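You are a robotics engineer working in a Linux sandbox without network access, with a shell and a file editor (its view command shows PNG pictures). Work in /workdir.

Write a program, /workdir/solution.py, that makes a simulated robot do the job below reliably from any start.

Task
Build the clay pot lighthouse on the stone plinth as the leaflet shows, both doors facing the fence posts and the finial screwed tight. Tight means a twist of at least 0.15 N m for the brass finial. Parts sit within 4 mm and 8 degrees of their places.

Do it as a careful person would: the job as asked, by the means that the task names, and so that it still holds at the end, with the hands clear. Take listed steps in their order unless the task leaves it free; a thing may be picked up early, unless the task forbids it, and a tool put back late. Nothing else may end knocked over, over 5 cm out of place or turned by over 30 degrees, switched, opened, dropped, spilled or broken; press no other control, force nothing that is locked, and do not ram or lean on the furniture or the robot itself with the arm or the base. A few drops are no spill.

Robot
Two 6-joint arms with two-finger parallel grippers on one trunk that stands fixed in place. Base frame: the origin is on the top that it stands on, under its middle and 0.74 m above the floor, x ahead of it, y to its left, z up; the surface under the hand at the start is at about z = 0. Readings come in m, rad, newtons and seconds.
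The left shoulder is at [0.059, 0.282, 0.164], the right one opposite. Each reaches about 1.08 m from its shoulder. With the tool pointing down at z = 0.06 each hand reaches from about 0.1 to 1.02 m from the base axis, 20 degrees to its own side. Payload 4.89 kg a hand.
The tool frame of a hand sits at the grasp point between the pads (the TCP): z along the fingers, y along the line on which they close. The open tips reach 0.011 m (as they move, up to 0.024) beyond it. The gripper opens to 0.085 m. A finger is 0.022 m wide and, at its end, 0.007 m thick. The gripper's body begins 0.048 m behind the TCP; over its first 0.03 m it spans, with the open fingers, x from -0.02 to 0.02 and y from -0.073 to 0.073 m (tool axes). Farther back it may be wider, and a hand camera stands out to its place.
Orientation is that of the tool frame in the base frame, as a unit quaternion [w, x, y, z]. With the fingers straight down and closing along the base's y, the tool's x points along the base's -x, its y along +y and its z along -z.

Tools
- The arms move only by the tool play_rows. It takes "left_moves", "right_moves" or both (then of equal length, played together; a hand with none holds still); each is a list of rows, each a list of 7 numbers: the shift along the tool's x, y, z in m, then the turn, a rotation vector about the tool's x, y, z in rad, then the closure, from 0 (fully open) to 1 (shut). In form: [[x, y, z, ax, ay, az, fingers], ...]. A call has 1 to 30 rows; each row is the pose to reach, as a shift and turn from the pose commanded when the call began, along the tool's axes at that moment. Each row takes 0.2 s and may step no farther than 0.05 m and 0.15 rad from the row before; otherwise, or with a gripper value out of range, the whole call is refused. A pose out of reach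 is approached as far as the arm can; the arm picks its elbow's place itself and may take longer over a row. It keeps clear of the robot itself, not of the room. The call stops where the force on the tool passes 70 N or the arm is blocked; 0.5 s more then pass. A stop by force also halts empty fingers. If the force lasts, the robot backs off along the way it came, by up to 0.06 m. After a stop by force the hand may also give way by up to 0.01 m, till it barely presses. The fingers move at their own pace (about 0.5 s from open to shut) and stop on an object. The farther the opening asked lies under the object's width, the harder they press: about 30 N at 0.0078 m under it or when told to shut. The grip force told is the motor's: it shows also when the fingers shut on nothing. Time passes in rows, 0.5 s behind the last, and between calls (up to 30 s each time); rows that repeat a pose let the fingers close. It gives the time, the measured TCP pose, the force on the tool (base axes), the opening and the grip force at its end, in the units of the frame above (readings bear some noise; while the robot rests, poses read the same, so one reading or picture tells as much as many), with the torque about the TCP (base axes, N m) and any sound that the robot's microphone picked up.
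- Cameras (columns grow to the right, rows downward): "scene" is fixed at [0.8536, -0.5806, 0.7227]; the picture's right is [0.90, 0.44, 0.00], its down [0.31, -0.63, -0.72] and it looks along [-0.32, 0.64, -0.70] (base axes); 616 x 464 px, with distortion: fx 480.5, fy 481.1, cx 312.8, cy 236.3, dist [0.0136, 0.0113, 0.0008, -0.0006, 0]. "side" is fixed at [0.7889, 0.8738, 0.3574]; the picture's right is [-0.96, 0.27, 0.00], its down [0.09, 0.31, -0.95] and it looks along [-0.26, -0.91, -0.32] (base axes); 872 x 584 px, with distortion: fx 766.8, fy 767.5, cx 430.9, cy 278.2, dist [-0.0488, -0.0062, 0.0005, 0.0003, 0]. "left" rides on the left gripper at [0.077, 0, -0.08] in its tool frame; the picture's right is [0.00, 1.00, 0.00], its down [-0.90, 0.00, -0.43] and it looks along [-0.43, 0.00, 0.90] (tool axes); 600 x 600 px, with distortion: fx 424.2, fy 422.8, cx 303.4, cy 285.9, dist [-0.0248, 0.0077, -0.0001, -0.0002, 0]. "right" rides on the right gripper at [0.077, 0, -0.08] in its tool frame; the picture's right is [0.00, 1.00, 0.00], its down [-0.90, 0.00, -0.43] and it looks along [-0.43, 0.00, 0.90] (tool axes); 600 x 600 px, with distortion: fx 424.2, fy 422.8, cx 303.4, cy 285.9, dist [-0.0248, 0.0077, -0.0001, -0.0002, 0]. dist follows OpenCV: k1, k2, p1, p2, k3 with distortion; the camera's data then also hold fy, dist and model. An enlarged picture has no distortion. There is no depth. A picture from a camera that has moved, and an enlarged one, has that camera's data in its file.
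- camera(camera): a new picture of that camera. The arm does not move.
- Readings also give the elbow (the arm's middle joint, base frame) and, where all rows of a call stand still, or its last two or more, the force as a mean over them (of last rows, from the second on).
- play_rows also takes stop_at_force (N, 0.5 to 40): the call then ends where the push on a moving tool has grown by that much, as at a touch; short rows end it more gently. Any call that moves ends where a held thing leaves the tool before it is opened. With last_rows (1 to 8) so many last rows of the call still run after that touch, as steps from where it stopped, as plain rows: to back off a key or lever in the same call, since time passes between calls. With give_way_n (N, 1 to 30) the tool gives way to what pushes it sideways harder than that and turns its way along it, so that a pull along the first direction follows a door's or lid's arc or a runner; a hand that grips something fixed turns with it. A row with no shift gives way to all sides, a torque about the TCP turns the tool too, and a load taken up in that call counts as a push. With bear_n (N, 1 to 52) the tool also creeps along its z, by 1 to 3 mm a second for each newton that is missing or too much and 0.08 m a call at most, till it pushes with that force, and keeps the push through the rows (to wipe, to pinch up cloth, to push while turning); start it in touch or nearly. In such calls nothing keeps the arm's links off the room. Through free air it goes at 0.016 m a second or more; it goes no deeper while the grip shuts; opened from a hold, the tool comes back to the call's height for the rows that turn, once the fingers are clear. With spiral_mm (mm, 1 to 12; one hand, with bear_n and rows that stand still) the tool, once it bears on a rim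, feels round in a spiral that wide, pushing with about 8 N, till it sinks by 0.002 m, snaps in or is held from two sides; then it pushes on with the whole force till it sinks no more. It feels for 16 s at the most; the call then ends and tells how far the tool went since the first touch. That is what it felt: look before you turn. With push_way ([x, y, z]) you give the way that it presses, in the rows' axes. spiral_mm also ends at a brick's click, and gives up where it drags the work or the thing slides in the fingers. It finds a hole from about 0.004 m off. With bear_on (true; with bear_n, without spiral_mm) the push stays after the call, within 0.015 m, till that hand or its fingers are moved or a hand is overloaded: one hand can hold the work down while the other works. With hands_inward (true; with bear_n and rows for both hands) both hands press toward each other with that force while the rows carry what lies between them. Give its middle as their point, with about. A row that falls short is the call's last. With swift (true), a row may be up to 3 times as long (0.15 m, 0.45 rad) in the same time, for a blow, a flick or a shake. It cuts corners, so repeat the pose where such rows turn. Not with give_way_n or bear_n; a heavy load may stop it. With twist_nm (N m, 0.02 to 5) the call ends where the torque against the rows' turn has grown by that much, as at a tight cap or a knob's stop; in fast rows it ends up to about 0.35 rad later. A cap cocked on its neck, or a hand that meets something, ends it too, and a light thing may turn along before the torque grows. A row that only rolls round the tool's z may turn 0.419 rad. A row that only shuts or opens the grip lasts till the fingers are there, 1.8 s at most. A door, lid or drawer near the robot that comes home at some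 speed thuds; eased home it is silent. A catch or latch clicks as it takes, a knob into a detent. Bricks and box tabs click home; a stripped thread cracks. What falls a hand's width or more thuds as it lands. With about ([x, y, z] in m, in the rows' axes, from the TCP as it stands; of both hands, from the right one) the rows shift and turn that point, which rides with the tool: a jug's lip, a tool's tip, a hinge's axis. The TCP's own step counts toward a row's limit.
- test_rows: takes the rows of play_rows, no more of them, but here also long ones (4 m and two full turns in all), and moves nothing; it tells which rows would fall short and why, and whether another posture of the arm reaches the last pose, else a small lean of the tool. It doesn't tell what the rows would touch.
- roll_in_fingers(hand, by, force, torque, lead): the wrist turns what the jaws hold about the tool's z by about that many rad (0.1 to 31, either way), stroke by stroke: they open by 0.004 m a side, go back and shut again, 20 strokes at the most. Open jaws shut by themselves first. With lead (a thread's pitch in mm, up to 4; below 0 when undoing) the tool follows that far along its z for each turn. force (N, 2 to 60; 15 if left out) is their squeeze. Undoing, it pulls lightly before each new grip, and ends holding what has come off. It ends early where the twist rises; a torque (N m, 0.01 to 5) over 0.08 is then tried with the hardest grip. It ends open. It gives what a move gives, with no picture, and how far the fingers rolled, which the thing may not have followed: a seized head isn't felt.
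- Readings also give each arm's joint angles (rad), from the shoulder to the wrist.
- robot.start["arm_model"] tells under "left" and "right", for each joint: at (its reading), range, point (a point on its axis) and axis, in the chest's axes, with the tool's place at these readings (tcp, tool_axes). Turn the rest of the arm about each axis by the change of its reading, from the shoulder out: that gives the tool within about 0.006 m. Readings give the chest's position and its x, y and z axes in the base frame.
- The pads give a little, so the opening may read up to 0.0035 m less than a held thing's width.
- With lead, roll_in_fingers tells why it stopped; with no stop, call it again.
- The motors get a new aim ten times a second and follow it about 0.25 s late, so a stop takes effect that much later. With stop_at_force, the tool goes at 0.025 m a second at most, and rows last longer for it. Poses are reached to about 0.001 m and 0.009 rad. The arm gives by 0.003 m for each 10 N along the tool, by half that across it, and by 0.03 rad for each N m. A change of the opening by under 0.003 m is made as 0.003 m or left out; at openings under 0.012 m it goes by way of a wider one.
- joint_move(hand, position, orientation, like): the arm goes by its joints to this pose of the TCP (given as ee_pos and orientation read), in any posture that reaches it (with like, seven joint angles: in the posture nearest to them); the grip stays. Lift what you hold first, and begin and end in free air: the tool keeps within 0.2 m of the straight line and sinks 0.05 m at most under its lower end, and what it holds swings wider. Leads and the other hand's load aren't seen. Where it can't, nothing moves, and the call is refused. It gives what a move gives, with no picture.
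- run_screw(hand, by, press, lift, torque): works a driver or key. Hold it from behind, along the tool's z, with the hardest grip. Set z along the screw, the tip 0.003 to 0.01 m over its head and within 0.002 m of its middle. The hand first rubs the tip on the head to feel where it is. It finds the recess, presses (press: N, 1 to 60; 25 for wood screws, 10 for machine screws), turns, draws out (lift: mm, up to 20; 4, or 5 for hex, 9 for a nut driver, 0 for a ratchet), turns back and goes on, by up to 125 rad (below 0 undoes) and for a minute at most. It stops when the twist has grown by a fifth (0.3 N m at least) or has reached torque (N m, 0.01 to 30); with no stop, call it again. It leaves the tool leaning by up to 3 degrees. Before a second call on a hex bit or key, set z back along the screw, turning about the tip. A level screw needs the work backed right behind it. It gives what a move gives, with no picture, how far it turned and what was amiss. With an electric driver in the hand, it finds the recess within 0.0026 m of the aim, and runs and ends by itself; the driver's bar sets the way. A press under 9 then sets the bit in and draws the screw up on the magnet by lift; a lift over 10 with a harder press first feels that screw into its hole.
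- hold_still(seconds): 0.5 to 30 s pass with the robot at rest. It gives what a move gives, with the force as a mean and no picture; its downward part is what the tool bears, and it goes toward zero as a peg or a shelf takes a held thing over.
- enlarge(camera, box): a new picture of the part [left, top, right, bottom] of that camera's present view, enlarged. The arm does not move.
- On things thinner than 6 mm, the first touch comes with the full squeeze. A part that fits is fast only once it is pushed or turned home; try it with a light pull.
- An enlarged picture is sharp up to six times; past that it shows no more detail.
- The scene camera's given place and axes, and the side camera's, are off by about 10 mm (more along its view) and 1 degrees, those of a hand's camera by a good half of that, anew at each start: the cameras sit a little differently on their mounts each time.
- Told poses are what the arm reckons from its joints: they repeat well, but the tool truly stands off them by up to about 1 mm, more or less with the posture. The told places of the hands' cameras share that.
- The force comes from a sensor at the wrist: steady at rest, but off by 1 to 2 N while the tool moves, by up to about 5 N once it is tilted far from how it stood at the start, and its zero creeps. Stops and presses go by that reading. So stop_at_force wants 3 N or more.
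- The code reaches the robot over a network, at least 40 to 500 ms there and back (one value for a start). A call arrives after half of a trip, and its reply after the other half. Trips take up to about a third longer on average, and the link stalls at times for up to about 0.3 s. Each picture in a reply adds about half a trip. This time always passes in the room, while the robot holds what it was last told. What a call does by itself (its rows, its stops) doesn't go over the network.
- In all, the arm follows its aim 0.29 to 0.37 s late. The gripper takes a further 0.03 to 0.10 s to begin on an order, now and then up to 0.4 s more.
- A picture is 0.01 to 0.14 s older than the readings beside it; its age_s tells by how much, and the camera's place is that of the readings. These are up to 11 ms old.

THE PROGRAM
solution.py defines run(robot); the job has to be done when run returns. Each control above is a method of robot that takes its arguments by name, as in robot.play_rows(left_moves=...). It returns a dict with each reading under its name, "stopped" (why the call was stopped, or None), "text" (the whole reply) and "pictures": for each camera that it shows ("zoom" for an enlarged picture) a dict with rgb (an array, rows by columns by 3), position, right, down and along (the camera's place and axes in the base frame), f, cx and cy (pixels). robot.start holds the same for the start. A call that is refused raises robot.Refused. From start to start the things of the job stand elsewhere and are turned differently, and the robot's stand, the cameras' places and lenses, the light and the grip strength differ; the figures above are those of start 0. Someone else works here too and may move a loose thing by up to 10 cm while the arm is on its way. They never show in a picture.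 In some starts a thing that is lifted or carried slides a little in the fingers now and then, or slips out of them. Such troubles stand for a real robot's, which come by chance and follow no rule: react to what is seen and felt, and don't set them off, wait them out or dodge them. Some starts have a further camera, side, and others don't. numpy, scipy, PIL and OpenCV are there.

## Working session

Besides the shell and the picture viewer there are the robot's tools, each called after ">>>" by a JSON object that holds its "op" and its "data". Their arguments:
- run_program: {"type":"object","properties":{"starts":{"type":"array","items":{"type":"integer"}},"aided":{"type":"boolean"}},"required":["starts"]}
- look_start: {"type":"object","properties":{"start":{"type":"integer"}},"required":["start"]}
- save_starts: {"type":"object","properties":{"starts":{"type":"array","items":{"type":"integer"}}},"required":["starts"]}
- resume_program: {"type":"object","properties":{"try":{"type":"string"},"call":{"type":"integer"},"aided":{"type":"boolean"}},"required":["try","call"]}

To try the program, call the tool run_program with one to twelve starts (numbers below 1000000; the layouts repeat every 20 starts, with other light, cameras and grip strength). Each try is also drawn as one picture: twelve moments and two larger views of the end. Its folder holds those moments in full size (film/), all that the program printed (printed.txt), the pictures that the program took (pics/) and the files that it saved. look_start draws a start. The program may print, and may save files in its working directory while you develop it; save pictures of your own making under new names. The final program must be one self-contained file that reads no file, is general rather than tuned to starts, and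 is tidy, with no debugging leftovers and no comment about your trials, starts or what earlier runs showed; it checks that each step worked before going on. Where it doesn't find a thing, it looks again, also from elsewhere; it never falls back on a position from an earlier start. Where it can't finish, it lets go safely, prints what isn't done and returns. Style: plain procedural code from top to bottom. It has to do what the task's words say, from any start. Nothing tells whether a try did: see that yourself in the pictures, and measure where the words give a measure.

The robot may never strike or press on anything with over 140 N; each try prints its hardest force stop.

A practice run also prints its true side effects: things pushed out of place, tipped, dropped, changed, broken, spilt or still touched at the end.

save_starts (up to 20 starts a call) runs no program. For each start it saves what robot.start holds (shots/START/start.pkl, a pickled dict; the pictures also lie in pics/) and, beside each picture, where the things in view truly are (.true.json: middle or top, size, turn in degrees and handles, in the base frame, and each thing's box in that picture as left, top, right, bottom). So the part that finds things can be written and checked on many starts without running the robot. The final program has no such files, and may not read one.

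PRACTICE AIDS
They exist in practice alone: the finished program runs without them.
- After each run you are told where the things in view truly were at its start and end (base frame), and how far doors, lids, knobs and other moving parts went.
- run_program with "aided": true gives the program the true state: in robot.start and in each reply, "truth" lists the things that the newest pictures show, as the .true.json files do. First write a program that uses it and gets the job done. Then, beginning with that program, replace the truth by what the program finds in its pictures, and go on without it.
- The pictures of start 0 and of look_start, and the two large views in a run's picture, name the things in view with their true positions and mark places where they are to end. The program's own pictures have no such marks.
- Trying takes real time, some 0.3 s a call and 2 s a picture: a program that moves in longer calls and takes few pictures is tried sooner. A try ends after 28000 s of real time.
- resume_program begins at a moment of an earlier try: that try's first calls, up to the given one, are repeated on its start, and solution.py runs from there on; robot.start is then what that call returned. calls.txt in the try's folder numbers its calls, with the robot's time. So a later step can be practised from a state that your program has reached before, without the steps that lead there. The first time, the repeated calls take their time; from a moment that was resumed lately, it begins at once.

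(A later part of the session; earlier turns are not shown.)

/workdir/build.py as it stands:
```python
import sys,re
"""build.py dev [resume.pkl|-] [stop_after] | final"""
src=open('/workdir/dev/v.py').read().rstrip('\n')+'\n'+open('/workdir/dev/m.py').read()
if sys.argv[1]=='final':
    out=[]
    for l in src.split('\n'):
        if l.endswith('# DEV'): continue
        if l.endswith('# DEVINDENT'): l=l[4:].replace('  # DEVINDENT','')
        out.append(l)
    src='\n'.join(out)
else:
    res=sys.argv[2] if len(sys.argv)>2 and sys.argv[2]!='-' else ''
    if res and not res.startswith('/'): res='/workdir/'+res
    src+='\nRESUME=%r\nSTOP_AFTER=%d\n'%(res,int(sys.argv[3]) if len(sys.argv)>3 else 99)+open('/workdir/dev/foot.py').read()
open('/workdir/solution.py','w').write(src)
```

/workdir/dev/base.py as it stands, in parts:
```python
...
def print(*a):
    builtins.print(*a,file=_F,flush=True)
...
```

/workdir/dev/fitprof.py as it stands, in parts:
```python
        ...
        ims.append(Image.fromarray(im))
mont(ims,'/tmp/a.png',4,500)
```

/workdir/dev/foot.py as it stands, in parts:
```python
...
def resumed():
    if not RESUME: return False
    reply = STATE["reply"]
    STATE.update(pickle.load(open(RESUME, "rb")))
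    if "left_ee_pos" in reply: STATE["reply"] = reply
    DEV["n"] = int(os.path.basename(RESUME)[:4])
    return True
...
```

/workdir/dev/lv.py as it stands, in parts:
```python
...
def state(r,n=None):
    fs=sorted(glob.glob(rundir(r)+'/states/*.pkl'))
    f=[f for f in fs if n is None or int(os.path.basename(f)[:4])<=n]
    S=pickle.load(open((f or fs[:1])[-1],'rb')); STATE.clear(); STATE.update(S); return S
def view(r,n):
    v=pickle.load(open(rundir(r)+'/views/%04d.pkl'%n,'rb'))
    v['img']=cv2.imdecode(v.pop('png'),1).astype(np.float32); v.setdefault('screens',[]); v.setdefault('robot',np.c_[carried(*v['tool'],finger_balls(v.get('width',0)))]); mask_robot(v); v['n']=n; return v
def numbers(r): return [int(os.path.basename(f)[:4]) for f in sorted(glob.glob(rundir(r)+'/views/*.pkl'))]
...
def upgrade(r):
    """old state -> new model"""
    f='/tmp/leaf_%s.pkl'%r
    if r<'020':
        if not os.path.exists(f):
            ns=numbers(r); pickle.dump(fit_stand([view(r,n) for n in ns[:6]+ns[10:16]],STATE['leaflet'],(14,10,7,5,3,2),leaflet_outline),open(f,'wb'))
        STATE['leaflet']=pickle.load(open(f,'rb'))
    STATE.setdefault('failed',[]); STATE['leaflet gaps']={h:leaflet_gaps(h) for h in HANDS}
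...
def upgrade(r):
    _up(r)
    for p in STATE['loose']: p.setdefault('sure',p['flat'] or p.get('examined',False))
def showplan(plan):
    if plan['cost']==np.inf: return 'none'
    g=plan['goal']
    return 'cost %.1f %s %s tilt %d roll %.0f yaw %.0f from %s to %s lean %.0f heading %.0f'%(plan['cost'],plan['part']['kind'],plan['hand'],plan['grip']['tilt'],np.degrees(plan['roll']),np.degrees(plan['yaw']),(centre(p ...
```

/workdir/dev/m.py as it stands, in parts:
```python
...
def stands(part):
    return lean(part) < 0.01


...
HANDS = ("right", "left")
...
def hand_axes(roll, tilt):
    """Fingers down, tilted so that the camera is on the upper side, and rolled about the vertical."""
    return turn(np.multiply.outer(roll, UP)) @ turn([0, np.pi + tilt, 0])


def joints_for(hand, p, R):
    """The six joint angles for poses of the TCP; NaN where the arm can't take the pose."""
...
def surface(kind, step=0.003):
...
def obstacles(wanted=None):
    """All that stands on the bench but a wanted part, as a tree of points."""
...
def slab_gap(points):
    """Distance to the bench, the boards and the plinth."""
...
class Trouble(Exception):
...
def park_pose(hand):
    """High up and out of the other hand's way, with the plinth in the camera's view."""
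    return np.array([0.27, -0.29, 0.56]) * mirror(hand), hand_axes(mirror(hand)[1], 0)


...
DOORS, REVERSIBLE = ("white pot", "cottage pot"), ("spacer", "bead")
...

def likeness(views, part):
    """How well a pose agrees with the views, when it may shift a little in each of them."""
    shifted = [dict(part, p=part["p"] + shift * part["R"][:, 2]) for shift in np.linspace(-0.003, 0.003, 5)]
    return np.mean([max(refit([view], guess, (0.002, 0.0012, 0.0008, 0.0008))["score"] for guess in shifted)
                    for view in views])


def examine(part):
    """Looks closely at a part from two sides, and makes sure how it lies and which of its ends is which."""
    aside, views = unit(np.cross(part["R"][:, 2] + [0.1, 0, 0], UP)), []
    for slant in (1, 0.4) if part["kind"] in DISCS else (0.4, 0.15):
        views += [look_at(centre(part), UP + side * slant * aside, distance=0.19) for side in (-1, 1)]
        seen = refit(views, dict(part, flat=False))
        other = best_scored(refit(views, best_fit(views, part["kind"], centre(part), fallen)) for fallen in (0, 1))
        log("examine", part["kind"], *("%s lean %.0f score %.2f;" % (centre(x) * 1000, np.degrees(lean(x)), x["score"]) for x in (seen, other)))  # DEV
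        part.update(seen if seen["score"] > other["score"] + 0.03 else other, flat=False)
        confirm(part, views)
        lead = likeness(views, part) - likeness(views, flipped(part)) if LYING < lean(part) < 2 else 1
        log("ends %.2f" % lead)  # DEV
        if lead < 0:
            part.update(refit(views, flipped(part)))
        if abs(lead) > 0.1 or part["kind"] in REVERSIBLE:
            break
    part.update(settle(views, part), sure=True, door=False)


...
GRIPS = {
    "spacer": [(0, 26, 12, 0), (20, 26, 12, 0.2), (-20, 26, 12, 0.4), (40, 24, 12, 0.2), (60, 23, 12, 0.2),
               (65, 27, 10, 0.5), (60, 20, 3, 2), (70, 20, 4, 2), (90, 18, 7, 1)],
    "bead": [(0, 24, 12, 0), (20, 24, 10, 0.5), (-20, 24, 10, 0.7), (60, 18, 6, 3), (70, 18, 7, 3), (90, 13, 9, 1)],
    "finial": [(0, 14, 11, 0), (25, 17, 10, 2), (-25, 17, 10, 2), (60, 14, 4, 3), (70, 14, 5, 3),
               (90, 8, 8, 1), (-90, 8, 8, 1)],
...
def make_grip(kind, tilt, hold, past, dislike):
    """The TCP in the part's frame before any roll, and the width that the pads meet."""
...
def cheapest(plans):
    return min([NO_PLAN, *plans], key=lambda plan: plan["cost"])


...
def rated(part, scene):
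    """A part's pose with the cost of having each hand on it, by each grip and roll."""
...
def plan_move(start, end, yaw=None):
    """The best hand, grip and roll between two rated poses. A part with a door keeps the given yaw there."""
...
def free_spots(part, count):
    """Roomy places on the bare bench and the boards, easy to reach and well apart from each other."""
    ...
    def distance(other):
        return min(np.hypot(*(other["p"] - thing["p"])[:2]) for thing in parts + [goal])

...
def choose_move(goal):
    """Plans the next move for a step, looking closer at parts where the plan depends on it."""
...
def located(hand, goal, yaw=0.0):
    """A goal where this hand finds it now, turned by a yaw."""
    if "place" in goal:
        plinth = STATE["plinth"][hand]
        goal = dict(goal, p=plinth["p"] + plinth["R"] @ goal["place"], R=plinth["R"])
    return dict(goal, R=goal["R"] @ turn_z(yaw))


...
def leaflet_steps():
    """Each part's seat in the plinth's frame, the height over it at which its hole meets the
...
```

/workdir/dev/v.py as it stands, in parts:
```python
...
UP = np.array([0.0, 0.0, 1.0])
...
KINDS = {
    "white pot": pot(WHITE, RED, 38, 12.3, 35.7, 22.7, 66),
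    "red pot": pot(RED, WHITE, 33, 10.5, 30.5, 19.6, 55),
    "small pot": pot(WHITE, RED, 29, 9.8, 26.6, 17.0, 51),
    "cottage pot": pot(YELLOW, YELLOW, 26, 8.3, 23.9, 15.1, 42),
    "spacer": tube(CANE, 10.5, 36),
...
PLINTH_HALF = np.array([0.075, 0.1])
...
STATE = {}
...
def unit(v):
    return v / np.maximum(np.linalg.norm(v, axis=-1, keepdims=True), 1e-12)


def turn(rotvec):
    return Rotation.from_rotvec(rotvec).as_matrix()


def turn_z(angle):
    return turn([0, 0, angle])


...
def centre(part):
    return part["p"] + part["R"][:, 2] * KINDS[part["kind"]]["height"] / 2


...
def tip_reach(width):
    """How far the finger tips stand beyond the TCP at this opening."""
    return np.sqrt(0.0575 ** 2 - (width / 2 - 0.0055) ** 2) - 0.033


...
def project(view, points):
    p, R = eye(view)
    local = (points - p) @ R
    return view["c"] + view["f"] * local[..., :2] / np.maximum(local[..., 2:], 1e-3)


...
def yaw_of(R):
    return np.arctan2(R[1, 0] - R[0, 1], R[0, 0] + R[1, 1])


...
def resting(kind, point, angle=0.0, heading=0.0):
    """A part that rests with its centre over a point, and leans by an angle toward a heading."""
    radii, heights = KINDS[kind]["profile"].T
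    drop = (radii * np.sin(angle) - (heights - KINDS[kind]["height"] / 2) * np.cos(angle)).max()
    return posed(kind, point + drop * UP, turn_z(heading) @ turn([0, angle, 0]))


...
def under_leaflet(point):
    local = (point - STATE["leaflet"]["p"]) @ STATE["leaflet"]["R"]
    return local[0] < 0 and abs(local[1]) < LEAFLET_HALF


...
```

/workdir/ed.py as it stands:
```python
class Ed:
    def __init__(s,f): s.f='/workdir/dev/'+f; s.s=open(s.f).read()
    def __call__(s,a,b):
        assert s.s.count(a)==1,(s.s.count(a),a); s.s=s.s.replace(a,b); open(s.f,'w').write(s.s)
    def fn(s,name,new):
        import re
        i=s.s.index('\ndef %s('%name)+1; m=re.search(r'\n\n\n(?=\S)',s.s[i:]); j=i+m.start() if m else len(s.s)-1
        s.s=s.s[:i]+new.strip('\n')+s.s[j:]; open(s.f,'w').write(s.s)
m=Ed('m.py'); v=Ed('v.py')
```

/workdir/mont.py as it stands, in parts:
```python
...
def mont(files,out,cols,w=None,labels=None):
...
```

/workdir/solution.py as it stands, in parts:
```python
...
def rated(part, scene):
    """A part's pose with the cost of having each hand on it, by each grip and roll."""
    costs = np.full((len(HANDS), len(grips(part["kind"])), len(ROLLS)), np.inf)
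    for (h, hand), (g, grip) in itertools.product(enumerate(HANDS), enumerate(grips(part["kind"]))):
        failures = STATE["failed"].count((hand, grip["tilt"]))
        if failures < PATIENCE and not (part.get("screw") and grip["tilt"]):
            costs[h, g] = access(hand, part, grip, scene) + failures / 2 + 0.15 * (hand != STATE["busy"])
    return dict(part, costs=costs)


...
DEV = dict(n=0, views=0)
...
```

```bash
cd /workdir && python3 - <<'EOF'
from ed import *
m('''@functools.cache
def grips(kind):
    return [make_grip(kind, *grip) for grip in GRIPS[kind]]
''','''def end_grip(kind, aside):
    """A grip on both ends, off the axis, for a small part that has rolled against an edge."""
    width, R = KINDS[kind]["height"], hand_axes(0.0, np.pi / 2) @ turn_z(np.pi / 2)
    p = width / 2 * UP + R @ [aside, 0, 0.0045 - tip_reach(width)]
    return dict(p=p, R=R, width=width, tilt=90, dislike=8)


@functools.cache
def grips(kind):
    ends = [end_grip(kind, aside) for aside in (-0.007, 0.007) if KINDS[kind]["radius"] < 0.015]
    return [make_grip(kind, *grip) for grip in GRIPS[kind]] + ends
''')
m('''    """A held part's axes in the tool's frame, once the pads have turned it parallel to them."""
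    return turn(np.cross(R[:, 2], unit(R[:, 2] * [1, 0, 1]))) @ R''','''    """A held part's axes in the tool's frame, once the pads have turned it parallel or square to them."""
    return turn(np.cross(R[:, 2], unit(R[:, 2] * ([1, 0, 1] if abs(R[1, 2]) < 0.8 else [0, 1, 0])))) @ R''')
m('''        move = cheapest(plan_move(start, rated(spot, scene)) for spot in free_spots(other, 5))''','''        move = cheapest(plan_move(start, rated(spot, scene)) for spot in free_spots(other, 8) if distance(spot) > 0.15)''')
EOF
python3 build.py dev; cat > /tmp/edge.py <<'EOF'
from dev.lv import *
import time,sys
M.log=lambda *a:None
rng=np.random.default_rng(int(sys.argv[1]))
steps=leaflet_steps()
for num in eval(sys.argv[3])*int(sys.argv[2]):
    L=rng.integers(20); r=LAYOUTS[L]
    state(r,0); upgrade(r)
    for h in HANDS: STATE['idle'][h]=joints_for(h,*park_pose(h))
    for s in steps[:num+1]:
        p=[p for p in STATE['loose'] if p['kind']==s['kind']][0]
        STATE['loose']=[x for x in STATE['loose'] if x is not p]
        if s is not steps[num]: STATE['built'].append(located('right',s))
    kind=steps[num]['kind']
    while True:
        k=rng.integers(3); slab=(STATE['boards']+[dict(STATE['plinth']['right'],half=PLINTH_HALF)])[k]
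        ax=rng.integers(2); loc=np.zeros(3); loc[ax]=rng.choice([-1,1])*(slab['half'][ax]+KINDS[kind]['radius']+0.001); loc[1-ax]=rng.uniform(-1,1)*slab['half'][1-ax]
        pt=(slab['p']+slab['R']@loc)*[1,1,0]
        part=resting(kind,pt,np.pi/2,yaw_of(slab['R'])+(1-ax)*np.pi/2+np.pi*rng.integers(2))
        pts=part['p']+surface(kind)@part['R'].T
        if obstacles().query(pts)[0].min()>0.003 and not under_leaflet(pt) and slab_gap(pts+0.001*UP).min()>0: break
    part.update(sure=True,door=False,flat=False); STATE['loose'].append(part)
    if kind in('post','spacer'):
        others=[x for x in STATE['loose'] if x['kind']==kind and x is not part]; STATE['loose']=[x for x in STATE['loose'] if not any(x is o for o in others)]
    print(kind,'layout',L,'slab',k,(loc*1000).round(),(pt*1000).round()); STATE['failed']=[]
    for k in range(5):
        t0=time.time()
        try: plan=M.choose_move(located('right',steps[num]))
        except Trouble as e:
            print('   !!',e); break
        print('    ',showplan(plan),'ENDS'*(plan['grip']['dislike']==8),'%.0fs'%(time.time()-t0),flush=True)
        part=plan['part']; g=plan['goal']; STATE['busy']=plan['hand']
        if 'place' in g: break
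        STATE['loose']=[x for x in STATE['loose'] if x is not part]
        new=dict(located(plan['hand'],g.get('ends',g),plan['yaw']*('ends' not in g)),sure=True); new['door']=stands(new) and new['kind'] in DOORS
        new.pop('costs',None); new.pop('onward',None)
        STATE['loose'].append(new)
EOF
(timeout 550 python3 /tmp/edge.py 11 3 "[1,6,8,11]" > /tmp/fp1.txt 2>&1 & timeout 550 python3 /tmp/edge.py 12 3 "[3,6,8,13]" > /tmp/fp2.txt 2>&1; wait); cat /tmp/fp1.txt /tmp/fp2.txt
```

```text
spacer layout 2 slab 0 [  27. -112.    0.] [526. 138.   0.]
     cost 21.7 spacer right tilt 90 roll 165 yaw 0 from [526. 138.  11.] to [ 451. -284.   19.] lean 90 heading -60 ENDS 12s
     cost 4.4 spacer right tilt 70 roll 180 yaw 165 from [ 460. -300.   20.] to GOAL lean 0 heading 0  1s
bead layout 0 slab 1 [-150.  -86.    0.] [ 354. -284.    0.]
     cost 26.9 bead right tilt 90 roll 150 yaw 15 from [ 354. -284.   14.] to [ 478. -421.   14.] lean 90 heading -60 ENDS 7s
     cost 9.9 bead right tilt 60 roll 195 yaw 135 from [ 484. -432.   14.] to [ 616. -396.    0.] lean 0 heading 0  7s
     cost 2.9 bead right tilt 0 roll 225 yaw -225 from [ 616. -396.   13.] to GOAL lean 0 heading 0  0s
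finial layout 10 slab 0 [ 33. 113.   0.] [486. -55.   0.]
     cost 25.3 finial left tilt 90 roll 165 yaw 15 from [486. -55.  12.] to [628. -84.  12.] lean 90 heading 180 ENDS 5s
     cost 9.0 finial right tilt 60 roll 165 yaw -135 from [616. -84.  12.] to [448. -96.   9.] lean 0 heading 0  5s
     cost 2.2 finial right tilt 0 roll 135 yaw -135 from [448. -96.  21.] to GOAL lean 0 heading 0  0s
post layout 7 slab 0 [ -61. -108.    0.] [441. 243.   0.]
     cost 20.9 post left tilt 90 roll 195 yaw -15 from [441. 243.   7.] to [580. 226.   7.] lean 90 heading -90 ENDS 8s
     cost 4.3 post right tilt 60 roll 195 yaw 135 from [580. 204.   7.] to GOAL lean 0 heading 0  1s
spacer layout 17 slab 0 [147.  34.   0.] [646. 334.   0.]
     cost 22.2 spacer left tilt 90 roll 180 yaw 15 from [646. 334.  11.] to [608. 147.  10.] lean 90 heading 150 ENDS 15s
     cost 4.6 spacer left tilt 60 roll 165 yaw -120 from [592. 156.  11.] to GOAL lean 0 heading 0  1s
bead layout 10 slab 2 [ 72. 115.   0.] [462. 207.   0.]
     cost 25.9 bead left tilt 90 roll 195 yaw -15 from [462. 207.  14.] to [615.  91.  14.] lean 90 heading -150 ENDS 11s
     cost 9.7 bead right tilt 60 roll 195 yaw 135 from [604.  84.  14.] to [ 544. -108.    9.] lean 0 heading 0  10s
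     cost 3.1 bead right tilt 0 roll 165 yaw 135 from [ 544. -108.   22.] to GOAL lean 0 heading 0  1s
finial layout 2 slab 0 [148.  -3.   0.] [647. 246.   0.]
     cost 27.1 post left tilt 0 roll 60 yaw 0 from [665. 274.  22.] to [640. -60.   0.] lean 0 heading 0  20s
     cost 25.4 finial left tilt 90 roll 180 yaw -15 from [647. 246.  12.] to [520. 312.  21.] lean 90 heading -90 ENDS 5s
     cost 8.9 finial left tilt 60 roll 195 yaw -150 from [520. 300.  21.] to [436. 204.   9.] lean 0 heading 0  5s
     cost 2.1 finial left tilt 0 roll 150 yaw -150 from [436. 204.  21.] to GOAL lean 0 heading 0  0s
post layout 7 slab 2 [ 45. 108.   0.] [492. 200.   0.]
     cost 23.9 post left tilt 90 roll 180 yaw 0 from [492. 200.   7.] to [640. 214.   7.] lean 90 heading -90 ENDS 8s
     cost 4.2 post right tilt 60 roll 180 yaw 150 from [640. 192.   7.] to GOAL lean 0 heading 0  1s
spacer layout 17 slab 2 [  -5. -112.    0.] [462. -35.   0.]
     cost 21.4 spacer right tilt 90 roll 165 yaw 15 from [462. -35.  11.] to [ 524. -345.   10.] lean 90 heading 150 ENDS 14s
     cost 4.4 spacer right tilt 70 roll 165 yaw 165 from [ 508. -336.   11.] to GOAL lean 0 heading 0  1s
bead layout 5 slab 1 [-126.  115.    0.] [ 376. -143.    0.]
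     cost 242.5 post left tilt 0 roll 210 yaw 0 from [465. 194.  31.] to [640. -96.   0.] lean 0 heading 0  19s
   !! there is no room to take the bead
finial layout 3 slab 0 [-148.   -6.    0.] [372. 237.   0.]
     cost 27.1 finial right tilt 90 roll 210 yaw -15 from [372. 237.  12.] to [484. 168.  21.] lean 90 heading 90 ENDS 5s
     cost 9.9 finial left tilt 60 roll 195 yaw -180 from [484. 180.  21.] to [496. 468.   0.] lean 0 heading 0  4s
     cost 2.1 finial left tilt 0 roll 180 yaw -180 from [496. 468.  12.] to GOAL lean 0 heading 0  0s
post layout 18 slab 1 [-130.  108.    0.] [372. -42.   0.]
   !! there is no room to take the post
spacer layout 12 slab 0 [-84. 112.   0.] [418. 361.   0.]
     cost 20.8 spacer left tilt 90 roll 165 yaw 15 from [418. 361.  11.] to [608. 291.  19.] lean 90 heading 150 ENDS 13s
     cost 4.3 spacer left tilt 70 roll 165 yaw -135 from [592. 300.  20.] to GOAL lean 0 heading 0  1s
bead layout 3 slab 1 [-150.   34.    0.] [ 373. -212.    0.]
     cost 26.6 bead right tilt 90 roll 135 yaw 0 from [ 373. -212.   14.] to [ 508. -119.   14.] lean 90 heading -90 ENDS 11s
     cost 9.6 bead right tilt 60 roll 180 yaw 135 from [ 508. -132.   14.] to [ 640. -120.    0.] lean 0 heading 0  9s
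     cost 2.9 bead right tilt 0 roll 285 yaw -225 from [ 640. -120.   13.] to GOAL lean 0 heading 0  1s
finial layout 13 slab 0 [148.  72.   0.] [ 655. -115.    0.]
     cost 25.6 finial right tilt 90 roll 165 yaw 15 from [ 655. -115.   12.] to [ 610. -242.   21.] lean 90 heading -120 ENDS 4s
     cost 8.8 finial right tilt 60 roll 165 yaw -165 from [ 604. -252.   21.] to [ 496. -336.    0.] lean 0 heading 0  4s
     cost 2.1 finial right tilt 0 roll 165 yaw -165 from [ 496. -336.   12.] to GOAL lean 0 heading 0  0s
post layout 0 slab 1 [ -65. -108.    0.] [ 439. -304.    0.]
     cost 21.4 post right tilt 90 roll 180 yaw 0 from [ 439. -304.    7.] to [ 417. -443.    7.] lean 90 heading 30 ENDS 6s
     cost 4.3 post right tilt 60 roll 180 yaw 165 from [ 436. -432.    7.] to GOAL lean 0 heading 0  1s
spacer layout 7 slab 1 [-147.   -6.    0.] [ 353. -159.    0.]
     cost 21.9 spacer right tilt 90 roll 135 yaw 30 from [ 353. -159.   11.] to [ 529. -116.   19.] lean 90 heading -120 ENDS 13s
     cost 4.3 spacer right tilt 70 roll 150 yaw 180 from [ 520. -132.   20.] to GOAL lean 0 heading 0  1s
bead layout 18 slab 0 [150.  34.   0.] [667. 382.   0.]
     cost 26.5 bead left tilt 90 roll 195 yaw -30 from [667. 382.  14.] to [634. 143.  14.] lean 90 heading -60 ENDS 10s
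     cost 10.4 bead right tilt 60 roll 210 yaw 105 from [640. 132.  14.] to [ 424. -204.    9.] lean 0 heading 0  9s
     cost 3.1 bead right tilt 0 roll 315 yaw -255 from [ 424. -204.   22.] to GOAL lean 0 heading 0  1s
finial layout 13 slab 2 [88. 76.  0.] [524. 139.   0.]
     cost 26.0 finial right tilt 90 roll 195 yaw -30 from [524. 139.  12.] to [ 616. -252.   21.] lean 90 heading 180 ENDS 4s
     cost 8.7 finial right tilt 60 roll 210 yaw -210 from [ 604. -252.   21.] to [ 496. -336.    0.] lean 0 heading 0  3s
     cost 2.1 finial right tilt 0 roll 210 yaw -210 from [ 496. -336.   12.] to GOAL lean 0 heading 0  0s
post layout 1 slab 2 [  56. -108.    0.] [ 506. -129.    0.]
   !! there is no room to take the post
spacer layout 16 slab 1 [  79. -112.    0.] [ 573. -378.    0.]
     cost 21.6 spacer right tilt 90 roll 180 yaw -15 from [ 573. -378.   11.] to [ 476. -219.   19.] lean 90 heading -150 ENDS 12s
     cost 4.9 spacer right tilt 70 roll 195 yaw 135 from [ 460. -228.   20.] to GOAL lean 0 heading 0  1s
bead layout 13 slab 0 [-99. 115.   0.] [407. -76.   0.]
     cost 26.6 bead right tilt 90 roll 165 yaw 0 from [407. -76.  14.] to [ 617. -252.   23.] lean 90 heading 180 ENDS 9s
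     cost 9.6 bead right tilt 60 roll 180 yaw -180 from [ 604. -252.   23.] to [ 484. -324.    0.] lean 0 heading 0  8s
     cost 3.0 bead right tilt 0 roll 240 yaw -180 from [ 484. -324.   13.] to GOAL lean 0 heading 0  1s
finial layout 7 slab 2 [  67. -113.    0.] [543. -16.   0.]
     cost 25.3 finial left tilt 90 roll 165 yaw 0 from [543. -16.  12.] to [610. 118.  12.] lean 90 heading -120 ENDS 6s
     cost 8.9 finial right tilt 60 roll 180 yaw 150 from [604. 108.  12.] to [592. -84.   9.] lean 0 heading 0  5s
     cost 2.0 finial right tilt 0 roll 225 yaw -225 from [592. -84.  21.] to GOAL lean 0 heading 0  0s
post layout 2 slab 1 [ -48. -108.    0.] [ 474. -364.    0.]
     cost 21.0 post right tilt 90 roll 180 yaw -15 from [ 474. -364.    7.] to [ 425. -221.   16.] lean 90 heading -60 ENDS 7s
     cost 3.9 post right tilt 60 roll 195 yaw 150 from [ 436. -240.   16.] to GOAL lean 0 heading 0  1s
```

```bash
cd /workdir && sed -i 's/^    if "left_ee_pos" in reply: STATE\["reply"\] = reply/&\n    STATE["leaflet gaps"] = {h: leaflet_gaps(h) for h in HANDS}/' dev/foot.py && grep -E "plan post|examine" runs/025_start68/trace.txt | cut -c1-200; ls runs/025_start68/states | tail -12; grep -E "plan post|examine" runs/025_start66/trace.txt | cut -c1-200
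```

```text
  49  125.4 examine white pot [ 336.  -304.9   39.2] lean 7 score 0.04; [ 338.4 -309.8   29.6] lean 104 score 0.07;
  65  164.3 examine white pot [ 285.4 -284.9   32.9] lean 0 score 0.77; [ 285.4 -284.9   32.9] lean 0 score 0.77;
  99  234.2 examine white pot [ 263.4 -302.5   33.6] lean 0 score 0.91; [ 263.4 -302.5   33.6] lean 0 score 0.91;
 356  762.2 examine cottage pot [ 653.9 -214.9   25.8] lean 11 score 0.84; [ 653.9 -214.9   25.8] lean 11 score 0.87;
 419  859.8 plan post cost 1.9 left tilt 20 roll 345 yaw -345 [589.9 372.4   9.1] [504.8 -24.8  10. ]
 444  900.1 plan post cost 2.6 left tilt 20 roll 345 yaw -330 [292.8 348.1   0.1] [517.6  23.7  10. ]
 472  945.2 plan post cost 3.6 left tilt -20 roll 135 yaw 90 [301.2 413.4   0. ] [530.6  72.   10. ]
 506 1014.7 examine post [389.5 424.1   7.3] lean 85 score 0.68; [389.6 424.9   7.2] lean 91 score 0.97;
 506 1014.7 plan post cost 15.4 left tilt -90 roll 180 yaw -180 [387.2 402.8   7.4] [592. 466.   7.]
 532 1066.2 examine post [591.4 444.5   6.6] lean 90 score 0.91; [591.3 444.6   8.6] lean 99 score 0.89;
 532 1066.2 plan post cost 3.8 left tilt 60 roll 0 yaw 105 [591.5 466.5   6.7] [543.  121.3  10. ]
0400_hover.pkl
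0418_step.pkl
0434_hover.pkl
0443_step.pkl
0460_hover.pkl
0471_step.pkl
0489_hover.pkl
0498_step.pkl
0521_hover.pkl
0527_step.pkl
0546_hover.pkl
0557_end.pkl
  50  133.1 examine white pot [ 365.6 -363.5   39.5] lean 8 score 0.85; [ 365.5 -363.5   39.5] lean 8 score 0.84;
 375  746.3 plan post cost 2.2 right tilt 20 roll 270 yaw 30 [666.8 168.3   0.2] [492.9 -97.4  10. ]
 400  783.7 plan post cost 2.7 right tilt 0 roll 90 yaw 0 [367.5 291.5   9. ] [498.9 -48.   10. ]
 425  823.2 plan post cost 2.9 left tilt -20 roll 240 yaw -15 [376.3 332.5   9. ] [504.7   2.1  10. ]
 455  873.9 examine post [570.3 372.8   7.7] lean 91 score 0.96; [570.3 372.8   7.7] lean 91 score 0.96;
 455  873.9 plan post cost 3.9 left tilt 60 roll 0 yaw 60 [569.7 350.9   7.9] [511.2  51.3  10. ]
```

```bash
cd /workdir && python3 build.py dev runs/025_start68/states/0498_step.pkl && sed -i 's/tilt=90, dislike=8)/tilt=90, dislike=-4)/' solution.py && grep -n "dislike=-4" solution.py
```

```text
1330:    return dict(p=p, R=R, width=width, tilt=90, dislike=-4)
```

>>> {"op": "resume_program", "data": {"try": "025_start68", "call": 498}}

```text
start 68: the program ran to its end; ended at 1115 s after 62 calls; force stops 0; side effects: none; picture: runs/026_start68/film.png
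truly, at the start (base frame, m): stone plinth middle [0.473, 0.061, 0.112], turned 75.0 degrees; white tower pot middle [0.338, -0.305, 0.038], turned 35.0 degrees; cane spacer middle [0.665, -0.011, 0.018], turned -103.0 degrees; red tower pot middle [0.655, 0.125, 0.028], turned -177.0 degrees; cane spacer middle [0.676, -0.053, 0.018], turned 137.0 degrees; small tower pot middle [0.534, -0.13, 0.035], turned -69.0 degrees; gallery saucer middle [0.406, 0.279, 0.016], turned 39.0 degrees; lantern bead middle [0.48, 0.305, 0.022], turned 90.0 degrees; lantern roof middle [0.466, 0.428, 0.008], turned -96.0 degrees; cottage pot middle [0.654, -0.215, 0.025], turned -42.0 degrees; cottage roof middle [0.558, 0.293, 0.021], turned -153.0 degrees; fence post middle [0.302, 0.413, 0.022], turned -125.0 degrees; fence post middle [0.591, 0.373, 0.031], turned 157.0 degrees; fence post middle [0.39, 0.425, 0.007], turned 174.0 degrees; fence post middle [0.294, 0.348, 0.022], turned -170.0 degrees; brass finial middle [0.48, 0.365, 0.021], turned 90.0 degrees
truly, at the end (base frame, m): stone plinth middle [0.472, 0.062, 0.112], turned 75.0 degrees; white tower pot middle [0.457, 0.107, 0.055], turned 76.0 degrees; cane spacer middle [0.457, 0.108, 0.147], turned -102.0 degrees; red tower pot middle [0.457, 0.108, 0.101], turned -164.0 degrees; cane spacer middle [0.458, 0.107, 0.106], turned 166.0 degrees; small tower pot middle [0.457, 0.107, 0.144], turned -69.0 degrees; gallery saucer middle [0.458, 0.107, 0.176], turned 41.0 degrees; lantern bead middle [0.458, 0.107, 0.187], turned 74.0 degrees; lantern roof middle [0.459, 0.107, 0.208], turned -96.0 degrees; cottage pot middle [0.431, 0.016, 0.043], turned 73.0 degrees; cottage roof middle [0.431, 0.016, 0.076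], turned -153.0 degrees; fence post middle [0.53, 0.073, 0.032], turned -49.0 degrees; fence post middle [0.505, -0.025, 0.032], turned 157.0 degrees; fence post middle [0.543, 0.121, 0.032], turned 65.0 degrees; fence post middle [0.518, 0.024, 0.032], turned -153.0 degrees; brass finial middle [0.458, 0.107, 0.228], turned -176.0 degrees
The lighthouse is built.
```

```bash
cd /workdir && cut -c1-200 runs/026_start68/trace.txt
```

```text
 499  994.4 watch [-0.  -0.7  0. ] -0.02 0.87
 506 1014.8 examine post [389.4 424.1   7.9] lean 85 score 0.68; [389.6 425.1   7.9] lean 91 score 0.79;
 506 1014.8 confirm post [-0.1 -0.5 -0. ] lean 90.6 score 0.77
 506 1014.8 ends 0.22
 506 1014.8 plan post cost 14.1 left tilt -90 roll 180 yaw -180 [387.2 402.7   8.1] [488.9 263.   16. ]
 508 1028.0 confirm post [ 0.4  0.3 -0.9] lean 89.9 score 0.96
 510 1030.0 confirm post [ 0.   0.4 -1. ] lean 88.8 score 0.96
 512 1033.1 confirm post [ 0.2 -0.   0.4] lean 89.0 score 0.94
 514 1035.8 gripped 13.7 14.0
 516 1037.5 watch [-0.1 -0.7  0. ] -0.02 0.87
 518 1042.4 held tight [-0.4 -0.8 -0.1] [0.  0.6 0. ] 0.97 y -0.78
 518 1042.4 held loose [ 0.  -0.9 -0.7] [-0.   1.1 -0. ] 0.97 y -0.86
 519 1042.4 watch [-0.  -0.7  0. ] -0.02 0.81
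 520 1044.2 seat [ 0.9 -0.2 50.1] [0. 0. 0.]
 521 1047.2 seat [ 0.3  0.  10.1] [-0.1 -0.5  0.3]
 522 1048.5 seat [0.2 0.1 5.1] [ 0.3 -0.5  0.3]
 523 1051.5 seated [ 0.3 -0.1 -0.4] [ 0.4 -0.1  1.2]
 527 1056.1 watch [-0.  -0.7  0. ] -0.01 0.85
 532 1066.3 examine post [507.2 252.   15.7] lean 90 score 0.90; [507.1 252.1  15.7] lean 90 score 0.88;
 532 1066.3 confirm post [ 0. -0. -0.] lean 89.7 score 0.89
 532 1066.3 ends 0.16
 532 1066.3 plan post cost 4.3 left tilt 60 roll 0 yaw 105 [488.1 263.1  15.5] [543.  121.3  10. ]
 535 1075.3 confirm post [-0.4  1.2 -0.5] lean 89.0 score 0.74
 537 1077.3 confirm post [ 0.6 -0.3  0.8] lean 90.2 score 0.84
 539 1080.2 confirm post [-0.   0.2 -0.1] lean 90.3 score 0.83
 541 1082.8 gripped 13.7 14.0
 543 1084.5 watch [-0.1 -0.7  0. ] -0.01 0.88
 546 1091.5 held tight [-0.8 -0.7 -0.3] [-0.   0.5 -0.1] 0.67 y -0.75
 546 1091.5 held loose [ 0.3 -0.2 -1.9] [-1.   1.1 -1.7] 0.67 y -0.29
 547 1091.5 watch [-0.1 -0.7  0. ] 0.01 0.86
 547 1091.5 track [ 1.  -0.4  0. ] -0.14 0.80
 550 1097.8 thread [0. 0. 0.] [ 0.4  0.2 -2.3] [ 0.4 -0.8 -0.3]
 551 1099.5 thread [0. 0. 0.] [ 0.4  0.2 -5.6] [-0.2 -0.3 -0.3]
 552 1099.5 watch [-0.  -0.9  0. ] -0.12 0.74
 552 1099.5 WATCH [-0.5 -0.7  0. ] 0.24 0.56
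 552 1099.5 seat [0.4 0.2 6.4] [-0.2 -0.3 -0.3]
 553 1103.5 seated [ 0.4  0.3 -0.8] [-0.2 -0.5  1.3]
 557 1108.0 watch [ 0.  -0.8  0. ] -0.09 0.74
 557 1108.0 WATCH [-0.3 -0.7  0. ] 0.07 0.62
 558 1108.0 track [ 0.3 -0.2  0. ] -0.10 0.71
 558 1108.0 placed post [ 0.3 -0.2  0. ] lean 0.7 score 0.60
```

```bash
cd /workdir && python3 build.py dev runs/025_start68/states/0498_step.pkl && python3 - <<'EOF'
s=open('solution.py').read()
a='''        failures = STATE["failed"].count((hand, grip["tilt"]))\n'''
assert a in s
s=s.replace(a,a+'''        if 525 <= DEV["n"] < 540 and "sure" in part and grip["dislike"] != 8: continue\n''')
open('solution.py','w').write(s)
EOF
```

```text
(no output)
```

>>> {"op": "resume_program", "data": {"try": "025_start68", "call": 498}}

```text
start 68: the program ran to its end; ended at 1179 s after 91 calls; force stops 0; side effects: none; picture: runs/027_start68/film.png
truly, at the start (base frame, m): stone plinth middle [0.473, 0.061, 0.112], turned 75.0 degrees; white tower pot middle [0.338, -0.305, 0.038], turned 35.0 degrees; cane spacer middle [0.665, -0.011, 0.018], turned -103.0 degrees; red tower pot middle [0.655, 0.125, 0.028], turned -177.0 degrees; cane spacer middle [0.676, -0.053, 0.018], turned 137.0 degrees; small tower pot middle [0.534, -0.13, 0.035], turned -69.0 degrees; gallery saucer middle [0.406, 0.279, 0.016], turned 39.0 degrees; lantern bead middle [0.48, 0.305, 0.022], turned 90.0 degrees; lantern roof middle [0.466, 0.428, 0.008], turned -96.0 degrees; cottage pot middle [0.654, -0.215, 0.025], turned -42.0 degrees; cottage roof middle [0.558, 0.293, 0.021], turned -153.0 degrees; fence post middle [0.302, 0.413, 0.022], turned -125.0 degrees; fence post middle [0.591, 0.373, 0.031], turned 157.0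 degrees; fence post middle [0.39, 0.425, 0.007], turned 174.0 degrees; fence post middle [0.294, 0.348, 0.022], turned -170.0 degrees; brass finial middle [0.48, 0.365, 0.021], turned 90.0 degrees
truly, at the end (base frame, m): stone plinth middle [0.472, 0.062, 0.112], turned 75.0 degrees; white tower pot middle [0.457, 0.107, 0.055], turned 76.0 degrees; red tower pot middle [0.457, 0.108, 0.101], turned -164.0 degrees; small tower pot middle [0.457, 0.107, 0.144], turned -69.0 degrees; gallery saucer middle [0.458, 0.107, 0.176], turned 41.0 degrees; lantern bead middle [0.458, 0.107, 0.187], turned 74.0 degrees; lantern roof middle [0.458, 0.107, 0.208], turned -96.0 degrees; cottage pot middle [0.431, 0.016, 0.043], turned 73.0 degrees; cottage roof middle [0.431, 0.016, 0.076], turned -153.0 degrees; fence post middle [0.53, 0.073, 0.032], turned -49.0 degrees; fence post middle [0.505, -0.025, 0.032], turned 157.0 degrees; fence post middle [0.544, 0.121, 0.032], turned 110.0 degrees; fence post middle [0.518, 0.024, 0.032], turned -153.0 degrees; brass finial middle [0.458, 0.107, 0.228], turned -176.0 degrees
The lighthouse is built.
```

```bash
cd /workdir && awk '$1>526' runs/027_start68/trace.txt | cut -c1-200
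```

```text
 527 1056.2 watch [ 0.2 -0.5  0. ] -0.00 0.86
 532 1069.3 examine post [509.3 252.2  16.3] lean 90 score 0.87; [509.3 252.2  16.3] lean 91 score 0.88;
 532 1069.3 confirm post [ 0.  0. -0.] lean 90.9 score 0.81
 532 1069.3 ends 0.09
 536 1076.6 examine post [509.4 251.5  16.5] lean 92 score 0.77; [509.5 251.5  16.4] lean 90 score 0.77;
 536 1076.6 confirm post [ 0.   0.  -0.1] lean 89.8 score 0.83
 536 1076.6 ends 0.16
 536 1076.6 plan post cost 20.4 left tilt 90 roll 345 yaw -165 [498.5 232.4  16.2] [581.  367.1  16. ]
 538 1090.2 confirm post [-0.6  1.4 -2.2] lean 91.1 score 0.96
 540 1092.2 confirm post [ 0.1  0.4 -0.2] lean 92.1 score 0.95
 542 1095.2 confirm post [ 0.2 -0.   1.4] lean 89.9 score 0.94
 544 1098.9 gripped 43.9 44.0
 546 1100.6 watch [ 0.2 -0.4  0. ] -0.04 0.79
 546 1100.6 WATCH [ 0.  -0.3  0. ] 0.06 0.64
 548 1105.9 held tight [-0.1 -1.1  0.1] [ 0.1 -0.  -0. ] 0.96 y -1.08
 548 1105.9 held loose [-0.7 -1.2  0.7] [ 0.2 -0.   0.1] 0.96 y -1.17
 549 1105.9 watch [ 0.2 -0.5  0. ] -0.03 0.85
 550 1107.8 seat [ 0.4 -0.3 49.6] [0. 0. 0.]
 551 1110.9 seat [ 0.5 -0.3 10.4] [0.4 0.3 0.4]
 552 1112.1 seat [ 0.7 -0.5  4.8] [0.  0.3 0.1]
 553 1114.9 seated [ 0.4 -0.6 -0.6] [0.7 0.4 1. ]
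 557 1119.4 watch [ 0.2 -0.5  0. ] -0.02 0.81
 563 1133.9 examine post [592.3 347.5  16.2] lean 91 score 0.83; [592.3 347.4  16.2] lean 91 score 0.86;
 563 1133.9 confirm post [ 0.  -0.1 -0. ] lean 91.2 score 0.86
 563 1133.9 ends 0.13
 563 1133.9 plan post cost 3.9 left tilt 60 roll 0 yaw 105 [581.1 366.2  16.7] [543.  121.3  10. ]
 565 1140.2 confirm post [-0.3  1.6 -1.3] lean 90.1 score 0.90
 567 1142.2 confirm post [0.4 0.1 0.3] lean 90.3 score 0.89
 569 1145.1 confirm post [ 0.6 -0.6  0.8] lean 90.3 score 0.82
 571 1147.8 gripped 14.0 14.0
 573 1149.5 watch [ 0.2 -0.5  0. ] -0.03 0.88
 576 1155.9 held tight [-0.5 -0.5 -0.3] [-0.2  0.4 -0.4] 0.66 y -0.55
 576 1155.9 held loose [ 0.5 -0.4 -1.7] [-0.9  1.  -1.5] 0.65 y -0.45
 577 1155.9 watch [ 0.2 -0.5  0. ] -0.02 0.85
 577 1155.9 track [ 0.6 -0.3  0. ] -0.15 0.89
 580 1162.7 thread [0. 0. 0.] [ 0.5  0.  -5.2] [ 0.3  0.3 -0.2]
 581 1162.7 watch [-0.4 -0.4  0. ] 0.03 0.80
 581 1162.7 WATCH [-0.6 -0.3  0. ] 0.16 0.60
 581 1162.7 seat [0.5 0.  6.8] [ 0.3  0.3 -0.2]
 582 1166.7 seated [ 0.5  0.2 -0.5] [0.7 0.5 0.7]
 586 1171.2 watch [-0.4 -0.4  0. ] 0.05 0.75
 586 1171.2 WATCH [-0.6 -0.3  0. ] 0.23 0.60
 587 1171.2 track [-0.2  0.1  0. ] 0.11 0.74
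 587 1171.2 placed post [-0.1  0.   0. ] lean 0.8 score 0.63
```

```bash
cd /workdir && python3 build.py dev && cat > /tmp/lastposts.py <<'EOF'
from dev.lv import *
ims=[]
for r in sys.argv[1:]:
    r=r.replace('runs/',''); state(r); ns=numbers(r)
    part=STATE['built'][-1]
    v=view(r,ns[-1]); uv=project(v,centre(part)).astype(int)
    ims.append(img(v).crop((uv[0]-100,uv[1]-100,uv[0]+100,uv[1]+100)).resize((400,400),Image.BICUBIC))
mont(ims,'/tmp/a.png',4,400)
EOF
python3 /tmp/lastposts.py 026_start68 027_start68 025_start64 025_start66
```

```text
(no output)
```

View /tmp/a.png

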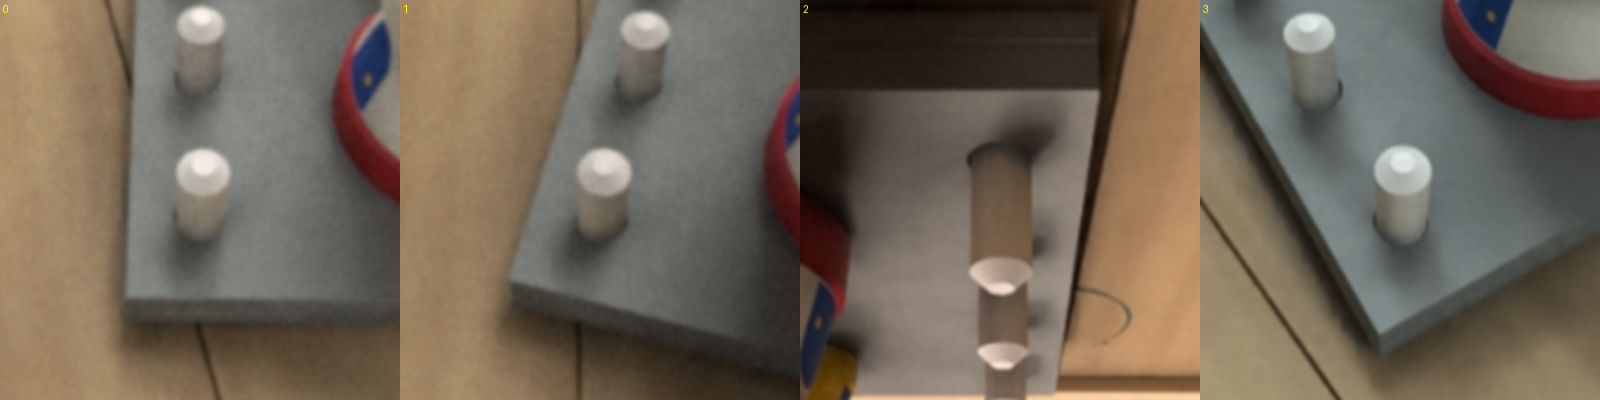

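```bash
cd /workdir && sed -i 's/def likeness(views, part)/def agreement(views, part)/; s/likeness(views, part) - likeness(views, flipped(part))/agreement(views, part) - agreement(views, flipped(part))/' dev/m.py && python3 build.py final && awk 'length>120{print FILENAME":"NR": "length": "$0}' solution.py; python3 -m pyflakes solution.py 2>&1 | head; grep -n "#" solution.py | grep -v "^[0-9]*:# ---"; wc solution.py; python3 - <<'EOF'
import ast,re
src=open('/workdir/solution.py').read(); t=ast.parse(src)
names=[n.name for n in t.body if isinstance(n,(ast.FunctionDef,ast.ClassDef))]
for n in t.body:
    if isinstance(n,ast.Assign):
        names+=[x.id for tt in n.targets for x in ast.walk(tt) if isinstance(x,ast.Name)]
print([n for n in names if len(re.findall(r'\b%s\b'%n,src))<2], [n for n in set(names) if names.count(n)>1])
for f in t.body:
    if isinstance(f,ast.FunctionDef):
        st={x.id for x in ast.walk(f) if isinstance(x,ast.Name) and isinstance(x.ctx,ast.Store)}|{a.arg for a in f.args.args}
        ld={x.id for x in ast.walk(f) if isinstance(x,ast.Name) and isinstance(x.ctx,ast.Load)}
        if st-ld-{'_'} or st&set(names): print(f.name,'unused',st-ld-{'_'},'shadows',st&set(names))
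EOF
```

```text
solution.py:272: 122:     clear = np.where(in_view(view, uv) & ~hidden(view, points), agree[rows, k] * ramp(b, 3, 2) * (merit[rows, k] > 0), -1)
solution.py:1594: 121:         cost = access(hand, dict(end, p=end["p"] + 0.002 * UP), grip, scene) + 0.3 * np.minimum(ROLLS, 2 * np.pi - ROLLS)
python3.13: No module named pyflakes
57:# The angles (degrees) by which parts lean when they have fallen over.
63:# The plinth's own x runs from the rod toward the fence.
1278:# Grips: the hand's tilt from the part's axis (degrees), the height at which the fingers' middle
1279:# line meets that axis and how far the tips go past it (mm), and how little the grip is liked.
1280:# Tilts of 90 degrees and more are for parts that have fallen over.
 1885 10993 87632 solution.py
['run'] []
turn unused set() shadows {'rotvec'}
spots unused {'strength'} shadows set()
find_door unused set() shadows {'pot', 'rise'}
map_bench unused {'count'} shadows set()
find_leaflet unused set() shadows {'rise'}
learn_door unused set() shadows {'pot'}
plan_move unused set() shadows {'take'}
plan_stopover unused set() shadows {'spots'}
put_aside unused set() shadows {'spots'}
```

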